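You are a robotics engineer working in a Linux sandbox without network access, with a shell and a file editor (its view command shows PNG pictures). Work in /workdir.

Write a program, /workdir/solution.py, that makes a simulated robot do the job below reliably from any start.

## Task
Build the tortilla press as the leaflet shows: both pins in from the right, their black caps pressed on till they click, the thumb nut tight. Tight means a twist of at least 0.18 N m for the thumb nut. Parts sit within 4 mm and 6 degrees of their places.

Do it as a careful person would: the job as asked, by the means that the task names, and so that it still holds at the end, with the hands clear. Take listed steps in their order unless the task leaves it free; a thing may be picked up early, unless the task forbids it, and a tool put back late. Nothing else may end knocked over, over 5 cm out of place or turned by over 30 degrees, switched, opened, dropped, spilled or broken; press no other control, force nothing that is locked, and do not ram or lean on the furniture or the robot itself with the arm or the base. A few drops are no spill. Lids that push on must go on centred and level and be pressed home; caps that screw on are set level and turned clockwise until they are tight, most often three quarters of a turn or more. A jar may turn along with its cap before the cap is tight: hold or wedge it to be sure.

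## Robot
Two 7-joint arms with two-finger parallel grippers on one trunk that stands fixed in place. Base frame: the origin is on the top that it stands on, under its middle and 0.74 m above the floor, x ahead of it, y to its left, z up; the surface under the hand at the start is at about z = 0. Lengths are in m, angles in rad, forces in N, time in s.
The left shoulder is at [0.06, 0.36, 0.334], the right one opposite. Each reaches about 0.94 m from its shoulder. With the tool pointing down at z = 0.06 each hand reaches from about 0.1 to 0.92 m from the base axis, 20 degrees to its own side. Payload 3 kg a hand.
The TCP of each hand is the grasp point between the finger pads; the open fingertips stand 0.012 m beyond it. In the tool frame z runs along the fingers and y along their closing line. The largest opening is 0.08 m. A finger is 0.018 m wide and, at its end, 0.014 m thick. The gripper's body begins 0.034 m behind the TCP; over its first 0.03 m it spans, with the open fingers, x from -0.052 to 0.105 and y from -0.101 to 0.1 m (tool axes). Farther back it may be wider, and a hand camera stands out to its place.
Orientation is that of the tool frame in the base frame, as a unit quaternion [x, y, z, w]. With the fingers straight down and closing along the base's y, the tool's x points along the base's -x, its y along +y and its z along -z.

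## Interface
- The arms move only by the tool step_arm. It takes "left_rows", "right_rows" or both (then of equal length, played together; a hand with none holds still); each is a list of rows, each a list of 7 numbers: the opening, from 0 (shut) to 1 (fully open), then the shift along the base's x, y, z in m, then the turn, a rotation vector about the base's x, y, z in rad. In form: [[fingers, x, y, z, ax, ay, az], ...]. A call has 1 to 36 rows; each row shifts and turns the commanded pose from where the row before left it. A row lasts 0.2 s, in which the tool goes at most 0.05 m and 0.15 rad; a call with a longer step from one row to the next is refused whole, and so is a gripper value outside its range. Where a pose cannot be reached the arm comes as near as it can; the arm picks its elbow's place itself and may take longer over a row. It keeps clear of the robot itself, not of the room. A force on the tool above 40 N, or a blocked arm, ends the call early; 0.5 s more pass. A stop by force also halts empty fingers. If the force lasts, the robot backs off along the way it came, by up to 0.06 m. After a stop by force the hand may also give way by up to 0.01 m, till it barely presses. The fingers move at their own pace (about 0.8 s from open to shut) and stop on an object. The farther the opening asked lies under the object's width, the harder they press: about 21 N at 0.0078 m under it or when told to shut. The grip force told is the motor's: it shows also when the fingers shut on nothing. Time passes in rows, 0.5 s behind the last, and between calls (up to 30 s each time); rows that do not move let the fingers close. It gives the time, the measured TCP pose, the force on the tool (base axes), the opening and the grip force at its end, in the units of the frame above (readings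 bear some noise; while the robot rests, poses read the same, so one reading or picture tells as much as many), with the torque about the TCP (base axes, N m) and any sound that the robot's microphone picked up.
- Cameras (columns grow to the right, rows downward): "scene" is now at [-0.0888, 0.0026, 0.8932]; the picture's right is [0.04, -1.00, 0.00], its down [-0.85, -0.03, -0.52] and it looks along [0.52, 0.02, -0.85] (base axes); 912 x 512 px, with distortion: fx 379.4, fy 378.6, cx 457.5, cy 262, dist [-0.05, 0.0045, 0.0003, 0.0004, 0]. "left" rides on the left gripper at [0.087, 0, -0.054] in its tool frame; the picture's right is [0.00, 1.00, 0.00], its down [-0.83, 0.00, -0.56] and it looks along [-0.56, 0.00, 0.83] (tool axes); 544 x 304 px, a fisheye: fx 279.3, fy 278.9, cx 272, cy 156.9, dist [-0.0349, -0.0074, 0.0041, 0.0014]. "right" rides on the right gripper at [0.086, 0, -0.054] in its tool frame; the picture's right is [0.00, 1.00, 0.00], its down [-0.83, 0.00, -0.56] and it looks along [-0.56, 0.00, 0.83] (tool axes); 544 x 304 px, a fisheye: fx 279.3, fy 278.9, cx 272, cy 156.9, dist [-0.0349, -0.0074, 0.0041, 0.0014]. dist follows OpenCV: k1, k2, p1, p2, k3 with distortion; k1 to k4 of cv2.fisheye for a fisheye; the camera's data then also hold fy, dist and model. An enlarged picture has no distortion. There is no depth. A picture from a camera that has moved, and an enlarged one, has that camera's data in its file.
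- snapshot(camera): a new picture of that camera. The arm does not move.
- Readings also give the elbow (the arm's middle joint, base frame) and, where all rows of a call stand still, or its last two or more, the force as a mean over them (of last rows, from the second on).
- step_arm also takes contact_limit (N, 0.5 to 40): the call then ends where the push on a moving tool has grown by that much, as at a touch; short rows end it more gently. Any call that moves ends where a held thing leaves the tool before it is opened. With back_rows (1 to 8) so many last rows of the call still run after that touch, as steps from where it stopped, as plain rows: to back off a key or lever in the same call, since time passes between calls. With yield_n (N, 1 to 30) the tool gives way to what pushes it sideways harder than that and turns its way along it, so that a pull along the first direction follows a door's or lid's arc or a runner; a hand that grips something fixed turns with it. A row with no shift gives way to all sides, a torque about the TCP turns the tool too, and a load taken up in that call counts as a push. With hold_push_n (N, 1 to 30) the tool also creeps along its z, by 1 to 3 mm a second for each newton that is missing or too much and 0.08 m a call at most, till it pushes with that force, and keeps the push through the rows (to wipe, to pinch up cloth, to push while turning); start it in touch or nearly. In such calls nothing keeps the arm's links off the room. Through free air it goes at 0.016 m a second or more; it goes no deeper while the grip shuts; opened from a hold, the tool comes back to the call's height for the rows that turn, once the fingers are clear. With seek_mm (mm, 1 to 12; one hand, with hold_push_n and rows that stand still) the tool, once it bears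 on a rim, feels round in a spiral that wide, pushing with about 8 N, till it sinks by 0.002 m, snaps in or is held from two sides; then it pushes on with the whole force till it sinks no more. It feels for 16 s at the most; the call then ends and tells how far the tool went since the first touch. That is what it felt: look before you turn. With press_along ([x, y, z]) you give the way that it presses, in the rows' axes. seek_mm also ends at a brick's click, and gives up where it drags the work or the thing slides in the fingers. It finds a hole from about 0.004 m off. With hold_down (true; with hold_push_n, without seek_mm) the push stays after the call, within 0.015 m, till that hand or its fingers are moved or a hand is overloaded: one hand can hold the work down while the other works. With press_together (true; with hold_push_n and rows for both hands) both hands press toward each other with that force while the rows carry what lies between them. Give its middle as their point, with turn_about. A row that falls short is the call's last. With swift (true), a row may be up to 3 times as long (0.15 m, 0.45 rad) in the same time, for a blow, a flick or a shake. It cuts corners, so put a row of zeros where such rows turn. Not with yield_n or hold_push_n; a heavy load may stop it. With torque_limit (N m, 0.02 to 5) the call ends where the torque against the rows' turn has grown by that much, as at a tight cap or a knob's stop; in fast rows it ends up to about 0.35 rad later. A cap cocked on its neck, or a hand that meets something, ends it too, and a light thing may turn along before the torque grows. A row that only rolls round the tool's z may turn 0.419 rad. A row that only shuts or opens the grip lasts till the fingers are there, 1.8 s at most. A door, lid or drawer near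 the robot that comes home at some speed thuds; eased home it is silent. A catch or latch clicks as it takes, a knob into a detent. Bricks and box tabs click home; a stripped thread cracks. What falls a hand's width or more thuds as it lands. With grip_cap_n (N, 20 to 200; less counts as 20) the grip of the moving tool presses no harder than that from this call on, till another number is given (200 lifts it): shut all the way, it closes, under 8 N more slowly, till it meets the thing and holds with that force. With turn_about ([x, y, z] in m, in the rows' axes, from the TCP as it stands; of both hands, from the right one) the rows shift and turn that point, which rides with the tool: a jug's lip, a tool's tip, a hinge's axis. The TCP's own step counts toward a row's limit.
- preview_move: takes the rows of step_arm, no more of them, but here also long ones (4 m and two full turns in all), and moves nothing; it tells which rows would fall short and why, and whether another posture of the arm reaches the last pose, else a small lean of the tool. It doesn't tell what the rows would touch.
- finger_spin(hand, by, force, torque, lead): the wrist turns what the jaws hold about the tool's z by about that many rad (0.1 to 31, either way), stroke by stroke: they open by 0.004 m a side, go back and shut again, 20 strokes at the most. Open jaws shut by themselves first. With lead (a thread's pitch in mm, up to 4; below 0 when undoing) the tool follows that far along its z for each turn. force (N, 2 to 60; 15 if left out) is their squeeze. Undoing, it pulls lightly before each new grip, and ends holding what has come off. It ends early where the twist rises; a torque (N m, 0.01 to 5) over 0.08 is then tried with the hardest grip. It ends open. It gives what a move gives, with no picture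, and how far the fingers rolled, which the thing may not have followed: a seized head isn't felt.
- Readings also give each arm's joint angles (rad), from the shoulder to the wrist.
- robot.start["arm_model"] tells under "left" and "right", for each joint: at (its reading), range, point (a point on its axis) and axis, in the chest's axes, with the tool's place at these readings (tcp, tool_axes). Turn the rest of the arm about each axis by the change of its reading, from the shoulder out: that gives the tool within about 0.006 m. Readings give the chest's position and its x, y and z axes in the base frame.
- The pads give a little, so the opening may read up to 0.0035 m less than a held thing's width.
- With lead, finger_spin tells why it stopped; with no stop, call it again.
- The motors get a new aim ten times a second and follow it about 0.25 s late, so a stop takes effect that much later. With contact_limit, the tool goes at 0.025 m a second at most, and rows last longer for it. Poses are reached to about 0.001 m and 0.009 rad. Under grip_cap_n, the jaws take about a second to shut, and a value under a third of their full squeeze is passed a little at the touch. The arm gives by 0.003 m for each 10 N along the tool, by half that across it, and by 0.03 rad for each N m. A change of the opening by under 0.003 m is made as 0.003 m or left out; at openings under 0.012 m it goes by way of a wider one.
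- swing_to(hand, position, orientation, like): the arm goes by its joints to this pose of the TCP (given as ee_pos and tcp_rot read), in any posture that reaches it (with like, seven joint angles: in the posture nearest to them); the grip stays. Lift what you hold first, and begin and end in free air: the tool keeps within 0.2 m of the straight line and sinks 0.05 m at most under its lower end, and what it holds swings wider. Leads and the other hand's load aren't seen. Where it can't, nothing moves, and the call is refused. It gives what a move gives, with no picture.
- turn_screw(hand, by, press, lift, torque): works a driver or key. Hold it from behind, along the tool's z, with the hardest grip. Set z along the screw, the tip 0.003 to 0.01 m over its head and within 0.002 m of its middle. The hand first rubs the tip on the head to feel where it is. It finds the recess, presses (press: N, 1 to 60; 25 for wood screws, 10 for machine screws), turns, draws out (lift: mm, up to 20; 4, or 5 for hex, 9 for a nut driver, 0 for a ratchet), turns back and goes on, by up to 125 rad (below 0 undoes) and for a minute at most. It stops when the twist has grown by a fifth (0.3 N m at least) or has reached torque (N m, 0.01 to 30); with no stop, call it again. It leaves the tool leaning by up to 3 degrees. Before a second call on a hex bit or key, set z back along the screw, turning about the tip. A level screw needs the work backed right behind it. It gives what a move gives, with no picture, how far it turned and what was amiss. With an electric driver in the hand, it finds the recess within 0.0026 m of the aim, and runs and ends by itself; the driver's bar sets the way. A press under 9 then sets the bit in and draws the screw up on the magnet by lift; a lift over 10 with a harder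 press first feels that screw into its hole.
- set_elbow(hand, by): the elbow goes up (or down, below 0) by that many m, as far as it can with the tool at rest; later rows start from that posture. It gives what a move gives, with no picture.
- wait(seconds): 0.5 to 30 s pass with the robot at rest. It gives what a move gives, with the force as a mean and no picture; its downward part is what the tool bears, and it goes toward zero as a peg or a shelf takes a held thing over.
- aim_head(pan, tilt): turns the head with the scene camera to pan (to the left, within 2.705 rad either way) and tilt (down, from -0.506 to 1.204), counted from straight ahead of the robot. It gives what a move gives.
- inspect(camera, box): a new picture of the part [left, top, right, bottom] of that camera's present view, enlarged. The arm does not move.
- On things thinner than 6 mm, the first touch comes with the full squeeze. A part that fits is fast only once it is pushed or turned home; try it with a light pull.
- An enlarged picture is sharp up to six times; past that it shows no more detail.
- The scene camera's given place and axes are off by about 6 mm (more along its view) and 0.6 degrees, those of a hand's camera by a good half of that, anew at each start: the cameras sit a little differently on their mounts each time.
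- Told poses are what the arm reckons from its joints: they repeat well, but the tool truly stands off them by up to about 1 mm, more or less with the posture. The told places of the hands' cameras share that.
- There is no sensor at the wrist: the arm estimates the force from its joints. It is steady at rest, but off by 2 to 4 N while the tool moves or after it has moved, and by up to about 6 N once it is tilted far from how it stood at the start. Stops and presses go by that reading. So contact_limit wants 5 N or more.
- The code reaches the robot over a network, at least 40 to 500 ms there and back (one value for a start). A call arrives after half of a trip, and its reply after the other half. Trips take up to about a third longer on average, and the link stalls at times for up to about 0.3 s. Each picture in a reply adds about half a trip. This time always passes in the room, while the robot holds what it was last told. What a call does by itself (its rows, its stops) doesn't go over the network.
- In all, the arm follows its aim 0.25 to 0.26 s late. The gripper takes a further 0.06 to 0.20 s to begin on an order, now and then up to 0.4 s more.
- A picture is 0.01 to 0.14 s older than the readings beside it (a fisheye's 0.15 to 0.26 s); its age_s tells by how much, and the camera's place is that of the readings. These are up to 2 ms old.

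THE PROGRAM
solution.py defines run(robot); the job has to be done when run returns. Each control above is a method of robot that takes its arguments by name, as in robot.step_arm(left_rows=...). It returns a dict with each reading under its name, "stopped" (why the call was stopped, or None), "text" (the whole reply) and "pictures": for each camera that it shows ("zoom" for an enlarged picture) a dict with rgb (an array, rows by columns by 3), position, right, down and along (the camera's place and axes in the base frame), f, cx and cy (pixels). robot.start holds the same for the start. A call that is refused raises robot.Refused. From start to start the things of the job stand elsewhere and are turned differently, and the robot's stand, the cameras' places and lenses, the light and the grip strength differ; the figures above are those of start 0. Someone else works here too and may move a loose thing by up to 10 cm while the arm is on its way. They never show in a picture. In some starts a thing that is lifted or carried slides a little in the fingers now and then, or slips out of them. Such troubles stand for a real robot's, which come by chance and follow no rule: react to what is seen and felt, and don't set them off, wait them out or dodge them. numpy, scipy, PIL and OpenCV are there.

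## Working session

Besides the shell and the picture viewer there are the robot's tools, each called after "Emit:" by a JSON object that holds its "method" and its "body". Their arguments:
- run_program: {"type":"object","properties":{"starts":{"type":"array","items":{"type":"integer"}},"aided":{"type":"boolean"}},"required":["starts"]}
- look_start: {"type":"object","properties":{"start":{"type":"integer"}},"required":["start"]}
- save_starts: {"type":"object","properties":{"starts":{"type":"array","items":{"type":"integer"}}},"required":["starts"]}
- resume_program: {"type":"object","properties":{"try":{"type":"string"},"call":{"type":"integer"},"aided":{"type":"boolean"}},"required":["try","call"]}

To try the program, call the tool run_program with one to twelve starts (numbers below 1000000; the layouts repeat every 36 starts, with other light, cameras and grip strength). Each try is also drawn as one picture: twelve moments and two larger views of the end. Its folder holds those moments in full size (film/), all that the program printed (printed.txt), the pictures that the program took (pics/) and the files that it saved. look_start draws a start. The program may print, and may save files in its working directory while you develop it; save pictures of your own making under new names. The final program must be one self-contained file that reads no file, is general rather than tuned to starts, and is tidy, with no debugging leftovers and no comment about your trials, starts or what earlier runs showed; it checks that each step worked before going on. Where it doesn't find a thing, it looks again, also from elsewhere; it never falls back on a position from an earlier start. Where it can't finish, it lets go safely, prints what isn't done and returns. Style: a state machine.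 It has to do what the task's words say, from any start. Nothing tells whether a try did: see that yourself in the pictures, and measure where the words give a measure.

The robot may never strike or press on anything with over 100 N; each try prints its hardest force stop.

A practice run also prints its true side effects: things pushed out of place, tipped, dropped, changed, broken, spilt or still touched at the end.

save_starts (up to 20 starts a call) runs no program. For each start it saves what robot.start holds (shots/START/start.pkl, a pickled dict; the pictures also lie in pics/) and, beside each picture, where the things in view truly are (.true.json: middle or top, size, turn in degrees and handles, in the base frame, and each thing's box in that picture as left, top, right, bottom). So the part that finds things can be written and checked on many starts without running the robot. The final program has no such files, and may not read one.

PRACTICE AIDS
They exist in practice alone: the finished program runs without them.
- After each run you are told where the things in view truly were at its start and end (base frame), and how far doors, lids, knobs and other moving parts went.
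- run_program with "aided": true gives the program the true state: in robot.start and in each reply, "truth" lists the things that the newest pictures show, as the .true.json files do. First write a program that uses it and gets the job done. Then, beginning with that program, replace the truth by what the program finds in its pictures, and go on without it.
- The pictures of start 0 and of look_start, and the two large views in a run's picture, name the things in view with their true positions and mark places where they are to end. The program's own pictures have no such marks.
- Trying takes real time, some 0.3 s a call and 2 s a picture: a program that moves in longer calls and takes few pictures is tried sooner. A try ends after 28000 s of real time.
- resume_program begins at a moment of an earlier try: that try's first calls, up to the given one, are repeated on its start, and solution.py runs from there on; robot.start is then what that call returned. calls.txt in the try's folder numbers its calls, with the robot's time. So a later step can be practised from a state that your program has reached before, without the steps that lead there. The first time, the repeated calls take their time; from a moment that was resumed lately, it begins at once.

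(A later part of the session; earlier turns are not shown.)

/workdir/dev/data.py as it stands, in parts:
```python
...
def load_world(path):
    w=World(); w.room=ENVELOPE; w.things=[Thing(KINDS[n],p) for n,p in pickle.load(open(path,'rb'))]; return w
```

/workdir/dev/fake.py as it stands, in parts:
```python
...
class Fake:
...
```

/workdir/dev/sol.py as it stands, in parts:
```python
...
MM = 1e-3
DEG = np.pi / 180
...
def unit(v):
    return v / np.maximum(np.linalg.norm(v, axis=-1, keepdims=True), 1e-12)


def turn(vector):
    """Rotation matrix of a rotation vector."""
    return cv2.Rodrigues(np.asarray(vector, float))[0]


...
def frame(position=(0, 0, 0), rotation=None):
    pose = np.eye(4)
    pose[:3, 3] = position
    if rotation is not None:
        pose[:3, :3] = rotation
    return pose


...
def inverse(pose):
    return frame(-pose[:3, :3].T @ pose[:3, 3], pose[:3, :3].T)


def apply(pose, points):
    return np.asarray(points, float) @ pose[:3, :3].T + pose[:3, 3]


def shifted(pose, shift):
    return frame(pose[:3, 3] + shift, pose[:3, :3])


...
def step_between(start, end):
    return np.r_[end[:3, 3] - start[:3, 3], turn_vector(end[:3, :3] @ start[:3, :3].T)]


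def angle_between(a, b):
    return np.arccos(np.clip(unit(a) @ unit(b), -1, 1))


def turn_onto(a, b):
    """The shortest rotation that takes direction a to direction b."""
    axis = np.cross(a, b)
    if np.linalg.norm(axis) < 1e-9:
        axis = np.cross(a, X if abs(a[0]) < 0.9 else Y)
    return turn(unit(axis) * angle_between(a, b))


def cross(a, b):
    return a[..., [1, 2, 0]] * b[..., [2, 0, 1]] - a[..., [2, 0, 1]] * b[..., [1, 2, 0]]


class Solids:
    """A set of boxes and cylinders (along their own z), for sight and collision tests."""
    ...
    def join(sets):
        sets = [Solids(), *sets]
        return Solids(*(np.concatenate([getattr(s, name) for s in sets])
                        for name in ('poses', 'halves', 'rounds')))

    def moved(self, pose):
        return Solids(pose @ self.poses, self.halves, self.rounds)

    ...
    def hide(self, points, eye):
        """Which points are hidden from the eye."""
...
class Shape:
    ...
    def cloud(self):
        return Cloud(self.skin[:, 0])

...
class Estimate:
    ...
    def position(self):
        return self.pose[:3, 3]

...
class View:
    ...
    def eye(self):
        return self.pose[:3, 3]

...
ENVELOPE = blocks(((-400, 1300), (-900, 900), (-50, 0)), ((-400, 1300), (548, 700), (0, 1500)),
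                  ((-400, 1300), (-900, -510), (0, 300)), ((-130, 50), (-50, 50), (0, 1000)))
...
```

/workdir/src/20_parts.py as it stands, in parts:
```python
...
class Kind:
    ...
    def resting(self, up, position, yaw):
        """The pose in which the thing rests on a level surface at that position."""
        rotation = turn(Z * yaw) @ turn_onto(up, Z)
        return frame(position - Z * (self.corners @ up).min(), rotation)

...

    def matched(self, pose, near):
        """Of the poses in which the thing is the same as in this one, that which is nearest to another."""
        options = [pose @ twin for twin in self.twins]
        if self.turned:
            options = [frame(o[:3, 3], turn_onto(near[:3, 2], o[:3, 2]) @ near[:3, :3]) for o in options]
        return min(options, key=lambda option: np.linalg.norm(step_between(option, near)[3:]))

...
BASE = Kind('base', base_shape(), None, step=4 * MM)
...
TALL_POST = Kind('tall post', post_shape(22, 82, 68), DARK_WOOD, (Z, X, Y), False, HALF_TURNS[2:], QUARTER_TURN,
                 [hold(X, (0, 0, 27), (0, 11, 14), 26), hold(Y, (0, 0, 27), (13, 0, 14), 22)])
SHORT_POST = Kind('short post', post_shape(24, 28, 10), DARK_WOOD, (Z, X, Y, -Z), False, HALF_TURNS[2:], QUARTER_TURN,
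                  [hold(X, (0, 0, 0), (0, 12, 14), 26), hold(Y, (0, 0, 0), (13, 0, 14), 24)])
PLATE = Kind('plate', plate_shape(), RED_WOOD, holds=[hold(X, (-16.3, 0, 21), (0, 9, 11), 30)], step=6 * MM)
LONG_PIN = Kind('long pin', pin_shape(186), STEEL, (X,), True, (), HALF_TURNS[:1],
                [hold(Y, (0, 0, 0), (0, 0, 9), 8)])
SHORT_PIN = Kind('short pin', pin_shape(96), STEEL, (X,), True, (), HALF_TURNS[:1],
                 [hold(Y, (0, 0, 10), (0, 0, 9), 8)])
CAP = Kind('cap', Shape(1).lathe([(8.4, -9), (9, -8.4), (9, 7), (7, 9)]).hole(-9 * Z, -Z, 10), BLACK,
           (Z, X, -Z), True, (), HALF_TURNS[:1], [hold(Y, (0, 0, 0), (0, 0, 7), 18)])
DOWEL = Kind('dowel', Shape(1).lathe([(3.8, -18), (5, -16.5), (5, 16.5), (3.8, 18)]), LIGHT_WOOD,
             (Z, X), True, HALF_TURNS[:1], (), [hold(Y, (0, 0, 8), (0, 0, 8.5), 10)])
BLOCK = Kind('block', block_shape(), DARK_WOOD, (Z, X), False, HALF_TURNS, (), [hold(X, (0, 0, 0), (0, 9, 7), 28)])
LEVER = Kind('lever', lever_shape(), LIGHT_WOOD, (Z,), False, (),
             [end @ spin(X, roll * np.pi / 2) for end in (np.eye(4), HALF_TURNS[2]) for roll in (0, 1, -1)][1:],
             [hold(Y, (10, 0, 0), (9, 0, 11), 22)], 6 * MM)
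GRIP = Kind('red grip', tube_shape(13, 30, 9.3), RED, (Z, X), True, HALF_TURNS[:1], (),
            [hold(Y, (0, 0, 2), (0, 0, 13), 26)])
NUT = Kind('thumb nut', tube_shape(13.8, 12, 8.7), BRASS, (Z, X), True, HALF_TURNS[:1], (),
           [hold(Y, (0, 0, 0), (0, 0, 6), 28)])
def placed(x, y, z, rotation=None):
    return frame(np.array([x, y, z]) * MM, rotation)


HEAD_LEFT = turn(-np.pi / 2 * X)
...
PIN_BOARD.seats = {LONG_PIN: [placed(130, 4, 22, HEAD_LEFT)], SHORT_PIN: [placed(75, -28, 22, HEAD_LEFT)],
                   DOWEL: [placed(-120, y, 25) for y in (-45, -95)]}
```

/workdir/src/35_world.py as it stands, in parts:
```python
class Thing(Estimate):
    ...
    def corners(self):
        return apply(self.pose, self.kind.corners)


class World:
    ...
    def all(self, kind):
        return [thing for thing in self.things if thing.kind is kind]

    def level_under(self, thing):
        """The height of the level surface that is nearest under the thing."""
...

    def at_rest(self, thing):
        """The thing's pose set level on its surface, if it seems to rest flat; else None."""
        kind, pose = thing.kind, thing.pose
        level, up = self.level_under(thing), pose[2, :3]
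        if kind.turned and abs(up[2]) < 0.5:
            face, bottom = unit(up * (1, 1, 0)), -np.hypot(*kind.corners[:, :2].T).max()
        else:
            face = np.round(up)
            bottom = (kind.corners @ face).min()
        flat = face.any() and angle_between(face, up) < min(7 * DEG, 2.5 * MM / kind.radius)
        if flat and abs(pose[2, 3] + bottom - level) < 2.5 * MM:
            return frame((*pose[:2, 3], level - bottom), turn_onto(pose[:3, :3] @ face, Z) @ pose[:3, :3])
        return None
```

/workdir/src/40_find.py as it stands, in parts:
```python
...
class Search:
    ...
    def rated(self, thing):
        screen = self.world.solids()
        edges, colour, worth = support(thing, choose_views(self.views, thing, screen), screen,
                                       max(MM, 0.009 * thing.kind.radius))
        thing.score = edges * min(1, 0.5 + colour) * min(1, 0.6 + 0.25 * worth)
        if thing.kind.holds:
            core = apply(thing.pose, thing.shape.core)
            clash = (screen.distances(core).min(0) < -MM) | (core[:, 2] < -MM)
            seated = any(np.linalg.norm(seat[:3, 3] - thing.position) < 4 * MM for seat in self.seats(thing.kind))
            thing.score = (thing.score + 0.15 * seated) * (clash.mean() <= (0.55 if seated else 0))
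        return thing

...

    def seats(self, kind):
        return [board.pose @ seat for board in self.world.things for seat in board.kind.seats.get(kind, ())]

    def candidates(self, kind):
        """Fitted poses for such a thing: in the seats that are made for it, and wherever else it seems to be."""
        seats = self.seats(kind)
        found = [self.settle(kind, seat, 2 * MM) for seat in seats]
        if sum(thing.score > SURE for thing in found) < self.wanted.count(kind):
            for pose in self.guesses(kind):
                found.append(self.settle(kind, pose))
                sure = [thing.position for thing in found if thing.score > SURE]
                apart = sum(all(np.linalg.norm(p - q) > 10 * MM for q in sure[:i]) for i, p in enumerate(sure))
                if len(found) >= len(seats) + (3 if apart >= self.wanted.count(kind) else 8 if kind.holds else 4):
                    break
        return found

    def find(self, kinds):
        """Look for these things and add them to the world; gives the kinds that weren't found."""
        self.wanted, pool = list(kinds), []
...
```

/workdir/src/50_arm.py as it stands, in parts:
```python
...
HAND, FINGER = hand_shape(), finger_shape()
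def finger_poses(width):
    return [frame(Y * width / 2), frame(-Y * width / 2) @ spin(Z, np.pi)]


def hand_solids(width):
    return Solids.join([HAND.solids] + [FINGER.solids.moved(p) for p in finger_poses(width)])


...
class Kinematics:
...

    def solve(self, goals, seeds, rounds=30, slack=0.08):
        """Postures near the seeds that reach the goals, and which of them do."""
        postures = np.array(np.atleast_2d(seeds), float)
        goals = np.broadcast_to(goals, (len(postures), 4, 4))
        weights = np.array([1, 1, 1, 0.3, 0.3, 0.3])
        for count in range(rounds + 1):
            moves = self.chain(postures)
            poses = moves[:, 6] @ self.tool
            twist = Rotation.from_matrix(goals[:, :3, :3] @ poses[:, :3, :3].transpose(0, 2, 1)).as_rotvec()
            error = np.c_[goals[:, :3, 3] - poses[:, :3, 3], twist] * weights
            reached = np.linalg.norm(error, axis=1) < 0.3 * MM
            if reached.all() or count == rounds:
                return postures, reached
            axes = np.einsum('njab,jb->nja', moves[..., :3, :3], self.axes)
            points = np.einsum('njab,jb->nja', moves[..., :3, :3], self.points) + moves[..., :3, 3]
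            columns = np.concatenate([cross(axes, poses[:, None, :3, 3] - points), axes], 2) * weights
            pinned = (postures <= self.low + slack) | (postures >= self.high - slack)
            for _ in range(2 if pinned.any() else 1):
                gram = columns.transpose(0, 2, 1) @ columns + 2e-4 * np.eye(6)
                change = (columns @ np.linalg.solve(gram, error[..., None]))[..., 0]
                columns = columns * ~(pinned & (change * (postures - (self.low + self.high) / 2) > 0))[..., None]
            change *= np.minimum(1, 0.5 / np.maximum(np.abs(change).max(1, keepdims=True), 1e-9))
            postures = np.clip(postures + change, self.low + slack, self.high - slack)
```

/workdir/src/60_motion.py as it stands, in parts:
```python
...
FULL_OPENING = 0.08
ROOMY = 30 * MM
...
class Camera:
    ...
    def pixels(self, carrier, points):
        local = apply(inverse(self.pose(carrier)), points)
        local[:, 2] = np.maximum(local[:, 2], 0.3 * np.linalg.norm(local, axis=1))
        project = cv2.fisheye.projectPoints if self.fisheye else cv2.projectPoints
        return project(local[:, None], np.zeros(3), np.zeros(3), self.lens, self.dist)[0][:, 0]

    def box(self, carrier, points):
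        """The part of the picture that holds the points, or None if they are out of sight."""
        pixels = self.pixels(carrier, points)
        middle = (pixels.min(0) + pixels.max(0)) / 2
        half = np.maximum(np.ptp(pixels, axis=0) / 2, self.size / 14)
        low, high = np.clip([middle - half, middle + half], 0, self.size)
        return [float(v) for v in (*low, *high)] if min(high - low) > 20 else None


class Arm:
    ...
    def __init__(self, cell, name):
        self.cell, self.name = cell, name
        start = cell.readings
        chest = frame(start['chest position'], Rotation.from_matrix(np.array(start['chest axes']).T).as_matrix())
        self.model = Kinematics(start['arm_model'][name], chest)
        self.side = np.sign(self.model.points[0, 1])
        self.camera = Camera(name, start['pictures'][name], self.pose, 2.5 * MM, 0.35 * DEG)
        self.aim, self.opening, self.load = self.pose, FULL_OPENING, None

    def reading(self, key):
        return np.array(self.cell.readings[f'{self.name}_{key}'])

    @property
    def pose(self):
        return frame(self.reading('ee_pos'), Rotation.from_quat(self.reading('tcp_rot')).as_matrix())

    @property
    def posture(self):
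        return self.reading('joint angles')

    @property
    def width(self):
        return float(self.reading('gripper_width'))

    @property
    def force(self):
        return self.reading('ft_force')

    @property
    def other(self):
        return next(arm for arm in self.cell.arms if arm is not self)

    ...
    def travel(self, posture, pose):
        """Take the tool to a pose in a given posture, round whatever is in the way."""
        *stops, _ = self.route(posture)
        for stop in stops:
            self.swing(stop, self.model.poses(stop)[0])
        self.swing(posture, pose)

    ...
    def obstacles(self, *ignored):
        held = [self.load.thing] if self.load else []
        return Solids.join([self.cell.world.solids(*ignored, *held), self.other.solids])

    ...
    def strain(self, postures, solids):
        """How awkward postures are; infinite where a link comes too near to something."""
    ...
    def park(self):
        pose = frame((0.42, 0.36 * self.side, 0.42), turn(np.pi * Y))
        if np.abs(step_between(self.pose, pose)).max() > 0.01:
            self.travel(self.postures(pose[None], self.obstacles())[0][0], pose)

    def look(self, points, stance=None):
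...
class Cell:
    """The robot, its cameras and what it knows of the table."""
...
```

```bash
cd /workdir; export OMP_NUM_THREADS=1
cat > src/70_grasps.py <<'EOF'


# ---------------------------------------------------------------- planning how to take and to place

PAD_MIDDLE = 3.5 * MM
PAD_HALF = np.array([7.7, 7.2]) * MM
HAND_CORNERS = np.concatenate(HAND.hulls + [FINGER.hulls[0] * (1, 0, 1)])
HOVER = 70 * MM
RISE = 40 * MM
GOOD_GAP = 18 * MM
GOOD_PLAN = 5.0

Grasp = namedtuple('Grasp', 'tool width cost')
Visit = namedtuple('Visit', 'cost tool opening empty loaded')
Plan = namedtuple('Plan', 'cost arm grasp pick place')


class Site(namedtuple('Site', 'pose way run tilt', defaults=(-Z, 22 * MM, 92 * DEG))):
    """Where a thing is taken or put: it comes in along `way` over the last `run`,
    and the hand may lean by `tilt` at the most."""

    @property
    def entry(self):
        return frame(-self.way * self.run)

    @property
    def above(self):
        return frame(Z * RISE) @ self.entry

    def mouth(self, kind):
        """Where the thing's leading end is as it begins to go in."""
        lead = (kind.corners @ self.pose[:3, :3].T @ self.way).max()
        return self.pose[:3, 3] + self.way * (lead - self.run)


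def backed(tool, distance):
    """The tool pose drawn back along the fingers."""
    return tool @ frame(-Z * distance)


def tool_axes(closing, approach):
    return np.array([np.cross(closing, approach), closing, approach]).T


@cache
def grasps_of(kind):
    """Every way to take such a thing: the tool's pose in its frame, its width there, and a demerit."""
    grasps = []
    signs = (1,) if kind.turned or len(kind.twins) > 1 else (1, -1)
    for hold, sign, pitch, depth in itertools.product(kind.holds, signs, range(0, 360, 10), np.arange(0, 12, 1.5)):
        closing = sign * hold.axis
        approach = turn(closing * pitch * DEG) @ -Z
        tool = frame(hold.centre - (PAD_MIDDLE + depth * MM) * approach, tool_axes(closing, approach))
        face = hold.centre + hold.half * list(itertools.product(np.linspace(-1, 1, 11), repeat=3))
        face = apply(inverse(tool), face)[:, ::2] - (0, PAD_MIDDLE)
        touch = face[(np.abs(face) <= PAD_HALF).all(1)]
        span = np.linalg.norm(np.ptp(touch, axis=0)) if len(touch) else 0
        if span > 6.5 * MM:
            grasps.append(Grasp(tool, hold.width, 2 * max(1 - span / (15 * MM), 0) + 0.06 * depth))
    tools, solids = np.array([grasp.tool for grasp in grasps]), kind.shape.solids
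    fingers = np.array([grasp.tool @ finger_poses(grasp.width + 2 * MM) for grasp in grasps]).reshape(-1, 4, 4)
    clear = (HAND.cloud.gaps(tools, solids, ROOMY) > 4 * MM) & (
        FINGER.cloud.gaps(fingers, solids, ROOMY).reshape(-1, 2).min(1) > 0.5 * MM)
    return [grasp for grasp, ok in zip(grasps, clear) if ok]


def presses_of(kind):
    """Ways to set the edge of the shut fingertips against the upper end of a turned thing."""
    end = frame(Z * kind.corners[:, 2].max())
    return [Grasp(end @ frame(rotation=tool_axes(side * Y, turn(Y * lean * DEG) @ X)) @ placed(-9 * side, 0, -12),
                  0.0, abs(lean - 30) / 20) for lean in (20, 30, 40, 50) for side in (1, -1)]


def least_gaps(shape, paths, solids):
    """For each of several paths (columns) the least room round the shape at any of their poses (rows)."""
    paths = np.array(paths)
    return shape.cloud.gaps(paths.reshape(-1, 4, 4), solids, GOOD_GAP).reshape(paths.shape[:2]).min(0)


class Access:
    """How a hand can stand at a site, for each grasp (rows) and each equal turn of the thing (columns).

    The other arm counts as parked unless its solids are given; `leeway` is taken off the room that is asked for."""

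    def __init__(self, cell, thing, site, grasps, beside=None, leeway=0.0):
        self.site, self.grasps, self.beside, self.leeway, self.visits = site, grasps, beside, leeway, {}
        self.room, self.mouth = cell.world.solids(thing), site.mouth(thing.kind)
        poses = thing.kind.levelled(site.pose) @ thing.kind.symmetries
        self.tools = poses[None] @ np.array([grasp.tool for grasp in grasps])[:, None]
        tilts = np.arccos(np.clip(-self.tools[..., 2, 2], -1, 1))
        lowest = (self.tools[..., 2, :3] @ HAND_CORNERS.T).min(-1) + self.tools[..., 2, 3]
        self.hopes = np.where((tilts < site.tilt) & (lowest > 0.5 * MM - leeway),
                              0.7 * tilts ** 2 + 2 * np.abs(self.tools[..., 2, 1]), np.inf)

    def visit(self, arm, index):
        """The best way for this arm to stand there with that grasp, or None."""
        if (arm, index) not in self.visits:
            self.visits[arm, index] = self.work_out(arm, index)
        return self.visits[arm, index]

    def best(self, arm):
        """The best way for this arm to stand there with any of the grasps, or None."""
        visits = [visit._replace(cost=visit.cost + grasp.cost) for index, grasp in enumerate(self.grasps)
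                  for visit in [self.visit(arm, index)] if visit]
        return min(visits, key=lambda visit: visit.cost, default=None)

    def work_out(self, arm, index):
        width, hopes, site = self.grasps[index].width, self.hopes[index], self.site
        chosen = np.argsort(hopes)[:min(np.isfinite(hopes).sum(), 24)]
        chosen = chosen[arm.model.may_reach(self.tools[index, chosen])]
        if not len(chosen):
            return None
        tools, costs = self.tools[index, chosen], hopes[chosen]
        room = Solids.join([self.room, self.beside or arm.other.parked])
        solids = Solids.join([room, arm.model.column])
        shifts = [(np.eye(4) + site.entry) / 2, site.entry, (site.entry + site.above) / 2, site.above]
        backs = [frame(-Z * HOVER * share) for share in (0, 0.2, 0.5, 1)]
        palm = least_gaps(HAND, [tools @ back for back in backs] + [shift @ tools for shift in shifts], solids)
        keep = palm > 1.8 * MM - self.leeway
        tools, costs = tools[keep], (costs + 1.2 * (1 - palm / GOOD_GAP) + np.maximum(1 - palm / (5 * MM), 0))[keep]
        if not len(tools):
            return None
        margins = np.array([16, 10, 6] if width else [0, 0, 0]) * MM
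        gaps = np.array([least_gaps(FINGER, [tools @ back @ finger for back in backs[:3]
                                             for finger in finger_poses(width + margin)], solids) for margin in margins])
        shut = least_gaps(FINGER, [shift @ tools @ finger for shift in shifts for finger in finger_poses(width)], solids)
        tight = np.where(np.minimum(gaps, shut) > 0.8 * MM - self.leeway, np.maximum(1 - gaps / (4 * MM), 0), np.inf)
        tight += [[0], [0.2], [0.6]]
        costs, openings = costs + tight.min(0), width + margins[tight.argmin(0)]
        keep = np.isfinite(costs)
        if not keep.any():
            return None
        tools, costs, openings = tools[keep], costs[keep], openings[keep]
        costs += [not arm.camera.sees(site.above @ tool, self.mouth, room) for tool in tools]
        postures, strains = arm.postures(tools, room)
        ends = []
        for poses in (backed(tools, HOVER), site.above @ tools):
            end, reached = arm.model.solve(poses, postures, 8)
            strains = np.maximum(strains, np.where(reached, arm.strain(end, room), np.inf))
            ends.append(end)
        best = (costs + strains).argmin()
        if np.isinf(strains[best]):
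            return None
        return Visit(costs[best] + strains[best], tools[best], openings[best], ends[0][best], ends[1][best])


def plan_transfer(start, end, arms, effort=60):
    """The best grasp that serves at both sites, or None."""
    grasps = start.grasps
    hopes = [grasp.cost for grasp in grasps] + start.hopes.min(1) + end.hopes.min(1)
    best, found = None, 0
    for index in np.argsort(hopes)[:effort]:
        if np.isinf(hopes[index]) or best and (found > 8 or hopes[index] > best.cost - 0.5):
            break
        for arm in arms:
            place = end.visit(arm, index)
            pick = place and start.visit(arm, index)
            if pick:
                plan = Plan(grasps[index].cost + pick.cost + place.cost, arm, grasps[index], pick, place)
                best, found = min(best or plan, plan, key=lambda p: p.cost), found + 1
                break
    return best


def free_spots(world, thing):
    """Level places with room for the thing and for a hand: the best on either side and in the middle."""
    xs, ys = np.arange(0.34, 0.7, 0.01), np.arange(-0.36, 0.37, 0.01)
    grid = np.stack([*np.meshgrid(xs, ys), np.zeros((len(ys), len(xs)))], -1)
    solids = Solids.join([other.solids for other in world.things if other is not thing])
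    for height in np.arange(1, 300, 2) * MM:
        inside = solids.distances((grid * (1, 1, 0) + Z * height).reshape(-1, 3)).min(0) < 0.5 * MM
        grid[inside.reshape(grid.shape[:2]), 2] = height + MM
    points = grid.reshape(-1, 3)
    room = np.zeros(len(points))
    for i, point in enumerate(points):
        distances, rises = np.linalg.norm((points - point)[:, :2], axis=1), points[:, 2] - point[2]
        if point[2] < 0.06 and not rises[distances < thing.kind.radius + 0.01].any():
            room[i] = np.min(distances - 0.7 * rises, where=rises > 0, initial=0.1) + 0.1
    merits = [np.where(room > 0, room - 0.3 * np.linalg.norm(points[:, :2] - (0.5, y), axis=1), -np.inf)
              for y in (0, -0.25, 0.25)]
    return list(points[list(dict.fromkeys(merit.argmax() for merit in merits if np.isfinite(merit.max())))])


def lay_bys(world, thing):
    """Sites where the thing could be put down for a while."""
    kind = thing.kind
    for spot, up in itertools.product(free_spots(world, thing), kind.rests):
        for yaw in (0,) if kind.turned and up[2] else (0, 180, 90, 270, 45, 135, 225, 315):
            yield Site(kind.resting(up, spot, yaw * DEG))
EOF
python3 - <<'EOF'
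p='/workdir/src/20_parts.py'; s=open(p).read()
s=s.replace('''    def matched(self, pose, near):''','''    def levelled(self, pose):
        """The same pose, but with the y of a turned thing level."""
        across = np.cross(Z, pose[:3, 2])
        if not self.turned or np.linalg.norm(across) < 1e-3:
            return pose
        return frame(pose[:3, 3], np.array([np.cross(unit(across), pose[:3, 2]), unit(across), pose[:3, 2]]).T)

    def matched(self, pose, near):''').replace("placed(-120, y, 25)","placed(-120, y, 24)")
open(p,'w').write(s)
p='/workdir/src/50_arm.py'; s=open(p).read()
s=s.replace('''    def solve(self, goals''','''    def may_reach(self, goals):
        """Which goals aren't plainly too far away."""
        return np.linalg.norm(goals[:, :3, 3] - 0.207 * goals[:, :3, 2] - self.points[1], axis=1) < 0.8

    def solve(self, goals''')
open(p,'w').write(s)
p='/workdir/src/60_motion.py'; s=open(p).read()
s=s.replace('''    def box(self, carrier, points):''','''    def sees(self, carrier, point, screen):
        pixel = self.pixels(carrier, point[None])[0]
        inside = (np.abs(pixel - self.size / 2) < self.size / 2 - 8).all()
        return inside and not screen.hide(point[None], self.pose(carrier)[:3, 3])[0]

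    def box(self, carrier, points):''')
s=s.replace('''    @property
    def solids(self):
        balls = self.model.balls(self.posture)[0]
        links = Solids([frame(b) for b in balls], np.repeat(self.model.radii, 3), np.ones(len(balls)))
        return Solids.join([links, self.model.column, hand_solids(self.width).moved(self.pose)])
''','''    @property
    def solids(self):
        return self.solids_at(self.posture, self.pose, self.width)

    def solids_at(self, posture, pose, width):
        balls = self.model.balls(posture)[0]
        links = Solids([frame(b) for b in balls], np.repeat(self.model.radii, 3), np.ones(len(balls)))
        return Solids.join([links, self.model.column, hand_solids(width).moved(pose)])
''')
s=s.replace('''        self.aim, self.opening, self.load = self.pose, FULL_OPENING, None
''','''        self.aim, self.opening, self.load = self.pose, FULL_OPENING, None
        self.berth = frame((0.42, 0.36 * self.side, 0.42), turn(np.pi * Y))
        self.berth_posture = self.postures(self.berth[None], ENVELOPE)[0][0]
        self.parked = self.solids_at(self.berth_posture, self.berth, FULL_OPENING)
''')
s=s.replace('''        pose = frame((0.42, 0.36 * self.side, 0.42), turn(np.pi * Y))
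        if np.abs(step_between(self.pose, pose)).max() > 0.01:
            self.travel(self.postures(pose[None], self.obstacles())[0][0], pose)
''','''        if np.abs(step_between(self.pose, self.berth)).max() > 0.02:
            self.travel(self.berth_posture, self.berth)
''')
open(p,'w').write(s)
p='/workdir/src/35_world.py'; s=open(p).read()
i=s.index("    def at_rest")
s=s[:i]+'''    def seats(self, kind):
        return [board.pose @ seat for board in self.things for seat in board.kind.seats.get(kind, ())]

    def at_rest(self, thing, doubt):
        """The thing's pose set level on its surface or in its seat, if it's within `doubt` of that."""
        kind, pose = thing.kind, thing.pose
        up = pose[2, :3]
        if kind.turned and abs(up[2]) < 0.5:
            face, bottom = unit(up * (1, 1, 0)), -np.hypot(*kind.corners[:, :2].T).max()
        else:
            face = np.round(up)
            bottom = (kind.corners @ face).min()
        seats = [seat[2, 3] for seat in self.seats(kind) if np.linalg.norm(seat[:3, 3] - thing.position) < 8 * MM]
        height = seats[0] if seats else self.level_under(thing) - bottom
        if angle_between(face, up) < doubt / max(kind.radius, 20 * MM) and abs(pose[2, 3] - height) < doubt:
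            return frame((*pose[:2, 3], height), turn_onto(pose[:3, :3] @ face, Z) @ pose[:3, :3])
        return pose
'''
open(p,'w').write(s)
p='/workdir/src/40_find.py'; s=open(p).read()
s=s.replace('''    def seats(self, kind):
        return [board.pose @ seat for board in self.world.things for seat in board.kind.seats.get(kind, ())]

''','').replace("self.seats(","self.world.seats(")
open(p,'w').write(s)
EOF
python3 build.py
cat > dev/t15.py <<'EOF'
from data import *
STEPS=[(TALL_POST,BASE,placed(-98,23.5,73),-Z,18),(TALL_POST,BASE,placed(-98,-23.5,73),-Z,18),
(SHORT_POST,BASE,placed(102.3,68,46),-Z,18),(SHORT_POST,BASE,placed(102.3,-68,46),-Z,18),
(PLATE,BASE,placed(24.3,0,45.5),-Z,28),(LONG_PIN,BASE,placed(102.3,-1+95,42,HEAD_LEFT),-Y,174-95),
(CAP,BASE,placed(102.3,-89-3,42,turn(np.pi/2*X)),Y,14),(DOWEL,PLATE,placed(-16.3,38,32),-Z,18),(DOWEL,PLATE,placed(-16.3,-38,32),-Z,18),
(BLOCK,PLATE,placed(-16.3,0,39),-Z,18),(LEVER,BASE,placed(6.1,0,99),-Z,26),(SHORT_PIN,BASE,placed(-98,-1.5+39,99.5,HEAD_LEFT),-Y,84-39),
(CAP,BASE,placed(-98,-43.5-3,99.5,turn(np.pi/2*X)),Y,14),(GRIP,LEVER,placed(102.7,0,26),-Z,41),(NUT,LEVER,placed(102.7,0,47),-Z,11)]
tilt=lambda v:int(np.degrees(np.arccos(np.clip(-v.tool[2,2],-1,1))))
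def sh(p): return p and f'{p.arm.name} {p.cost:.1f} g {p.grasp.cost:.1f} pick {p.pick.cost:.1f}/{tilt(p.pick)} place {p.place.cost:.1f}/{tilt(p.place)} cam {p.place.tool[:2,0].round(1)}'
if __name__=='__main__':
  for s in map(int,sys.argv[1:]):
    cell=Cell(Fake(s)); cell.world=w=load_world(f'worlds/{s}.pkl')
    for a in cell.arms: a.park()
    done=[]; T=time.time()
    print('start',s)
    for th in w.things:
        if th.kind.holds: th.pose=w.at_rest(th,3*MM)
    for kind,anchor,pose,way,run in STEPS:
        A=w.all(anchor)[0]; site=Site(A.pose@pose,A.pose[:3,:3]@way,(run+4)*MM,(3 if kind is NUT else 92)*DEG)
        c=[t for t in w.all(kind) if t not in done]
        if not c: print(kind.name,'missing'); continue
        th=min(c,key=lambda t:np.linalg.norm(t.position-site.pose[:3,3]))
        t=time.time(); g=grasps_of(kind)
        arms=sorted(cell.arms,key=lambda a:-a.side*th.position[1])
        p=plan_transfer(Access(cell,th,Site(th.pose),g),Access(cell,th,site,g),arms)
        if not p or p.cost>3 or s==0: print(f' {kind.name:11}',(th.position*1000).round(),th.pose[:3,2].round(2),f'{time.time()-t:.1f}s',sh(p))
        th.pose=site.pose
        th.pose=shifted(th.pose,site.way*{LONG_PIN:.095,SHORT_PIN:.039,PLATE:.0035,CAP:.003}.get(kind,0))
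        done.append(th)
    print(' total',round(time.time()-T))
EOF
cd dev; python3 t15.py 0 1 3 6 9 12 > /tmp/a.txt & cd /workdir/dev; python3 t15.py 18 21 24 26 27 30 > /tmp/b.txt; wait; cat /tmp/a.txt /tmp/b.txt
```

```text
start 0
 tall post   [ 619. -137.   67.] [-0.  0.  1.] 0.7s right 0.3 g 0.0 pick 0.2/0 place 0.2/0 cam [-1.  0.]
 tall post   [ 620. -197.   67.] [-0.  0.  1.] 0.0s right 0.4 g 0.0 pick 0.2/0 place 0.2/0 cam [-0. -1.]
 short post  [671. -37.  13.] [0.14 0.99 0.  ] 1.3s None
 short post  [ 771. -340.   13.] [ 0.94 -0.34 -0.  ] 0.2s None
 plate       [ 497. -277.   16.] [ 0. -0.  1.] 0.9s None
 long pin    [670. 288.  22.] [ 0.  1. -0.] 0.8s left 1.1 g 0.1 pick 0.3/10 place 0.8/10 cam [0. 1.]
 cap         [ 715. -198.    9.] [-0.  0.  1.] 0.3s None
 dowel       [355. 252.   5.] [-1.   -0.08 -0.  ] 1.8s None
 dowel       [355. 360.   5.] [-1.    0.09  0.  ] 1.4s None
 block       [473. 205.  13.] [-0.  0.  1.] 1.4s left 2.0 g 0.4 pick 0.9/0 place 0.7/0 cam [0. 1.]
 lever       [550. 290.  17.] [-0.  0.  1.] 1.2s left 0.9 g 0.2 pick 0.2/0 place 0.5/0 cam [-1.  0.]
 short pin   [614. 256.  22.] [-0.  1.  0.] 0.6s left 0.4 g 0.1 pick 0.2/0 place 0.2/0 cam [0. 1.]
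 cap         [ 684. -252.   15.] [-0.  0.  1.] 4.9s right 2.9 g 0.7 pick 0.7/10 place 1.6/79 cam [0.  0.2]
 red grip    [245. 263.  15.] [-0. -0.  1.] 8.0s right 2.6 g 0.0 pick 2.1/29 place 0.6/29 cam [-0.6  0.6]
 thumb nut   [379. 411.  12.] [ 0. -0.  1.] 2.4s left 4.2 g 1.4 pick 2.6/0 place 0.1/0 cam [-0.9  0.5]
 total 26
start 1
 plate       [ 424. -311.   16.] [ 0. -0.  1.] 0.1s None
 block       [398. 141.  12.] [-0.   -0.37  0.93] 1.1s None
 red grip    [205. 275.  15.] [-0. -0.  1.] 19.5s None
 thumb nut   [342. 400.  12.] [-0.  0.  1.] 2.3s None
 total 40
start 3
 short post  [ 645. -337.   19.] [0.95 0.32 0.  ] 1.0s right 4.9 g 0.6 pick 2.0/39 place 2.2/50 cam [0.6 0. ]
 plate       [ 426. -261.   16.] [ 0. -0.  1.] 0.1s None
 red grip    [305. 334.  13.] [-1.    0.05  0.  ] 15.1s None
 thumb nut   [319. 378.  11.] [-0.37 -0.    0.93] 2.9s None
 total 39
start 6
 short post  [ 739. -193.   12.] [0.93 0.37 0.  ] 0.5s None
 plate       [ 379. -308.   16.] [-0. -0.  1.] 0.1s None
 cap         [ 636. -156.   15.] [-0. -0.  1.] 0.1s None
 dowel       [209. 264.  18.] [ 0. -0.  1.] 7.7s None
 block       [366. 147.  13.] [ 0. -0.  1.] 0.8s None
 thumb nut   [330. 392.  12.] [-0. -0.  1.] 2.0s left 3.8 g 1.4 pick 2.3/0 place 0.1/0 cam [-0.9  0.5]
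 total 30
start 9
 plate       [ 413. -279.   16.] [0. 0. 1.] 0.1s None
 cap         [ 613. -294.   15.] [-0.  0.  1.] 0.1s None
 block       [222. 326.   7.] [0. 0. 1.] 2.2s right 4.3 g 0.6 pick 2.5/20 place 1.1/19 cam [ 0.  -0.9]
 thumb nut   [353. 383.  12.] [-0.  0.  1.] 2.0s left 3.8 g 1.2 pick 2.5/0 place 0.1/0 cam [-0.9  0.5]
 total 20
start 12
 short post  [616. -80.  13.] [-0.44  0.9   0.  ] 0.7s None
 plate       [ 408. -240.   16.] [0. 0. 1.] 0.1s None
 cap         [ 645. -180.   15.] [-0.  0.  1.] 0.1s None
dowel missing
 lever       [515. 154.  17.] [ 0. -0.  1.] 2.5s None
 thumb nut   [346. 411.  12.] [ 0. -0.  1.] 1.6s left 3.6 g 1.4 pick 2.1/0 place 0.1/0 cam [-0.9  0.5]
 total 20
start 18
 plate       [ 427. -317.   16.] [0. 0. 1.] 1.0s None
 cap         [ 670. -265.   15.] [0. 0. 1.] 0.5s None
 block       [338. 296.  11.] [-0.06 -0.01  1.  ] 1.1s None
 thumb nut   [370. 452.   6.] [-0. -0.  1.] 1.0s None
 total 24
start 21
 plate       [ 394. -360.   13.] [ 0.   -0.07  1.  ] 0.1s None
 cap         [ 655. -292.   15.] [-0. -0.  1.] 0.1s None
 block       [330. 270.  13.] [ 0. -0.  1.] 1.4s None
cap missing
 thumb nut   [321. 389.  12.] [-0.42  0.    0.91] 1.7s None
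 total 16
start 24
 short post  [ 561. -427.   12.] [ 0.3  -0.95  0.  ] 0.3s None
 plate       [ 429. -227.   16.] [-0.  0.  1.] 0.1s None
 cap         [ 642. -165.   15.] [ 0. -0.  1.] 0.1s None
dowel missing
 cap         [ 656. -369.   10.] [-0.16 -0.17  0.97] 4.9s right 3.6 g 1.0 pick 1.3/10 place 1.3/69 cam [0.  0.3]
 thumb nut   [366. 421.  12.] [ 0. -0.  1.] 2.0s left 4.2 g 1.4 pick 2.7/0 place 0.1/0 cam [-0.9  0.5]
 total 15
start 26
 short post  [ 529. -416.   12.] [ 0.13 -0.99 -0.  ] 0.4s None
 plate       [ 443. -175.   16.] [ 0. -0.  1.] 0.1s None
 cap         [ 640. -285.   15.] [ 0. -0.  1.] 0.1s None
 thumb nut   [399. 455.   6.] [-0. -0.  1.] 0.8s None
 total 20
start 27
 plate       [ 407. -328.   16.] [-0.  0.  1.] 0.1s None
 cap         [ 650. -228.   15.] [ 0. -0.  1.] 0.1s None
 block       [233. 322.   7.] [-0. -0.  1.] 2.0s None
 thumb nut   [406. 447.   6.] [-0. -0.  1.] 1.0s None
 total 17
start 30
 plate       [ 413. -169.   16.] [-0.  0.  1.] 0.1s None
 cap         [ 603. -291.   15.] [ 0. -0.  1.] 0.1s None
 block       [222. 350.   7.] [ 0. -0.  1.] 2.2s None
 thumb nut   [370. 435.  10.] [0.   0.27 0.96] 1.5s None
 total 24
```

```bash
cd /workdir/dev; export OMP_NUM_THREADS=1
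cat > t16.py <<'EOF'
from t15 import *
import collections, linecache
def why(acc,arm):
    out=collections.defaultdict(list)
    def prof(f,e,a):
        if e=='return' and f.f_code.co_name=='work_out':
            L=f.f_locals; i=L['index']; g=acc.grasps[i]
            r='ok' if a else 'strain' if 'strains' in L else 'finger' if 'gaps' in L else 'palm' if 'palm' in L else 'hope'
            if r=='strain': r='reach' if not arm.model.solve(L['tools'],L['postures'],5)[1].any() else 'links' if np.isinf(arm.strain(L['postures'],L['room'])).all() else 'ends'
            out[r].append(int(round(np.degrees(np.arctan2(g.tool[:3,2]@np.cross(g.tool[:3,1],-Z),-g.tool[2,2])))))
    sys.setprofile(prof)
    for i in range(len(acc.grasps)): acc.work_out(arm,i)
    sys.setprofile(None)
    return {k:sorted(set(v)) if k=='ok' or len(set(v))<8 else len(v) for k,v in out.items()}
s=int(sys.argv[1]); steps=list(map(int,sys.argv[2:]))
cell=Cell(Fake(s)); cell.world=w=load_world(f'worlds/{s}.pkl')
for a in cell.arms: a.park()
done=[]
for th in w.things:
    if th.kind.holds: th.pose=w.at_rest(th,3*MM)
for n,(kind,anchor,pose,way,run) in enumerate(STEPS):
    A=w.all(anchor)[0]; site=Site(A.pose@pose,A.pose[:3,:3]@way,(run+4)*MM,(3 if kind is NUT else 92)*DEG)
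    c=[t for t in w.all(kind) if t not in done]
    if not c: continue
    th=min(c,key=lambda t:np.linalg.norm(t.position-site.pose[:3,3]))
    if n in steps:
        g=grasps_of(kind); arm=sorted(cell.arms,key=lambda a:-a.side*th.position[1])[0]
        print(s,kind.name,(th.position*1000).round(),th.pose[:3,2].round(2),arm.name)
        print('  pick',why(Access(cell,th,Site(th.pose),g),arm)); print('  place',why(Access(cell,th,site,g),arm))
    th.pose=shifted(site.pose,site.way*{LONG_PIN:.095,SHORT_PIN:.039,PLATE:.0035,CAP:.003}.get(kind,0)); done.append(th)
EOF
(python3 t16.py 0 2 3 4 6 7 8; python3 t16.py 26 3 6 14) > /tmp/a.txt & (python3 t16.py 1 9 13 14; python3 t16.py 30 9; python3 t16.py 21 9; python3 t16.py 12 10) > /tmp/b.txt; wait; cat /tmp/a.txt /tmp/b.txt
```

```text
0 short post [671. -37.  13.] [0.14 0.99 0.  ] right
  pick {'hope': 440, 'finger': 113, 'palm': [-120, -50, 130, 140]}
  place {'ok': [-30, -20, -10, 0, 10, 20, 30, 40, 50], 'palm': [-50, -40, 60, 70, 80], 'hope': 352}
0 short post [ 771. -340.   13.] [ 0.94 -0.34 -0.  ] right
  pick {'hope': 464, 'ok': [-120, -110, -100, -90, -80, -70, 70, 80, 90, 100, 110, 120, 130, 140], 'ends': [-70, 70], 'finger': [130], 'palm': [-120, 140]}
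  place {'ok': [-40, -30, -20, -10, 0, 10, 20, 30, 40, 50, 60], 'palm': [-50, -40, 60, 70, 80], 'hope': 352, 'ends': [-40]}
0 plate [ 497. -277.   16.] [ 0. -0.  1.] right
  pick {'ok': [-40, -30, -20, -10, 0, 10, 20, 30, 40], 'palm': [-50, -40], 'ends': [20], 'reach': [30, 40]}
  place {'palm': 116}
0 cap [ 715. -198.    9.] [-0.  0.  1.] right
  pick {'hope': 157, 'finger': [-20, -10, 0, 10, 20, 40], 'ok': [-20, -10, 10, 20, 30], 'ends': [-30, 30]}
  place {'hope': 50, 'palm': 55, 'ok': [-110, -100, -90, -80, -70, -60, -50, -40, 60, 70, 80, 90, 100, 110], 'finger': [-110, -100, 100, 110, 120]}
0 dowel [355. 252.   5.] [-1.   -0.08 -0.  ] left
  pick {'hope': 198, 'finger': [-80, 80], 'ends': [-90, 90], 'ok': [-100, 100]}
  place {'finger': 145, 'ok': [-40, -30, -20, -10, 0, 10, 20, 30, 40], 'palm': [-100, -90, -70, 90, 120], 'hope': [-80, 100, 110]}
0 dowel [355. 360.   5.] [-1.    0.09  0.  ] left
  pick {'hope': 198, 'ok': [-100, 80, 100], 'ends': [-90, -80, 90]}
  place {'finger': 147, 'ok': [-40, -30, -20, -10, 0, 10, 20, 30, 40], 'palm': [-100, -90, -70, 90, 120], 'hope': [-80, 100, 110]}
26 short post [ 529. -416.   12.] [ 0.13 -0.99 -0.  ] right
  pick {'hope': 440, 'palm': 74, 'ok': [-120, -110, -100, -90, 110, 120, 130, 140], 'links': [-80]}
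  place {'ok': [-40, -30, -20, -10, 0, 10, 20, 30, 40, 50, 60], 'palm': [-50, -40, 60, 70, 80], 'hope': 352, 'reach': [60], 'ends': [-50]}
26 cap [ 640. -285.   15.] [ 0. -0.  1.] right
  pick {'finger': 24, 'ok': [-30, -20, -10, 0, 10, 20, 30, 40], 'hope': 135}
  place {'hope': 50, 'palm': 55, 'ok': [-110, -100, -90, -80, -70, -60, -50, -40, 60, 70, 80, 90, 100, 110], 'finger': [-110, -100, 100, 110, 120]}
26 thumb nut [399. 455.   6.] [-0. -0.  1.] left
  pick {'hope': 168, 'ends': [0, 180], 'ok': [-170, -10, 10, 170], 'finger': [-160, -20, 20, 160]}
  place {'ok': [0, 180], 'hope': 170}
1 block [398. 141.  12.] [-0.   -0.37  0.93] left
  pick {'palm': 96, 'hope': 68}
  place {'ok': [-170, -160, -150, -30, -20, -10, 0, 10, 20, 30, 150, 160, 170, 180], 'palm': 104}
1 red grip [205. 275.  15.] [-0. -0.  1.] left
  pick {'palm': 132, 'ends': [-130, 50], 'hope': 93}
  place {'ok': [-170, -160, -150, -140, -130, -120, -110, -100, -90, -80, -70, -60, -50, -40, -30, -20, -10, 0, 10, 20, 30, 40, 50, 60, 70, 80, 90, 100, 110, 120, 130, 140, 150, 160, 170, 180]}
1 thumb nut [342. 400.  12.] [-0.  0.  1.] left
  pick {'finger': 66, 'ends': [0, 180], 'ok': [-170, -10, 10, 170], 'hope': 98, 'palm': [-130, 50]}
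  place {'ok': [0, 180], 'hope': 170}
30 block [222. 350.   7.] [ 0. -0.  1.] left
  pick {'hope': 98, 'palm': 66}
  place {'ok': [-170, -160, -150, -30, -20, -10, 0, 10, 20, 30, 150, 160, 170, 180], 'palm': 104}
21 block [330. 270.  13.] [ 0. -0.  1.] left
  pick {'finger': 96, 'ends': 16, 'ok': [-140, 40], 'palm': [-130, -30, 50, 150], 'hope': [-50, -40, 130, 140]}
  place {'ok': [-170, -160, -150, -30, -20, -10, 0, 10, 20, 30, 150, 160, 170, 180], 'palm': 104}
12 lever [515. 154.  17.] [ 0. -0.  1.] left
  pick {'palm': [-20, -10, 0, 10, 20, 30], 'hope': [-170, -160, -150, 160, 170, 180]}
  place {'ok': [-20, -10, 0, 10, 20, 30], 'finger': [20, 30], 'hope': [-170, -160, -150, 160, 170, 180], 'palm': [-20]}
```

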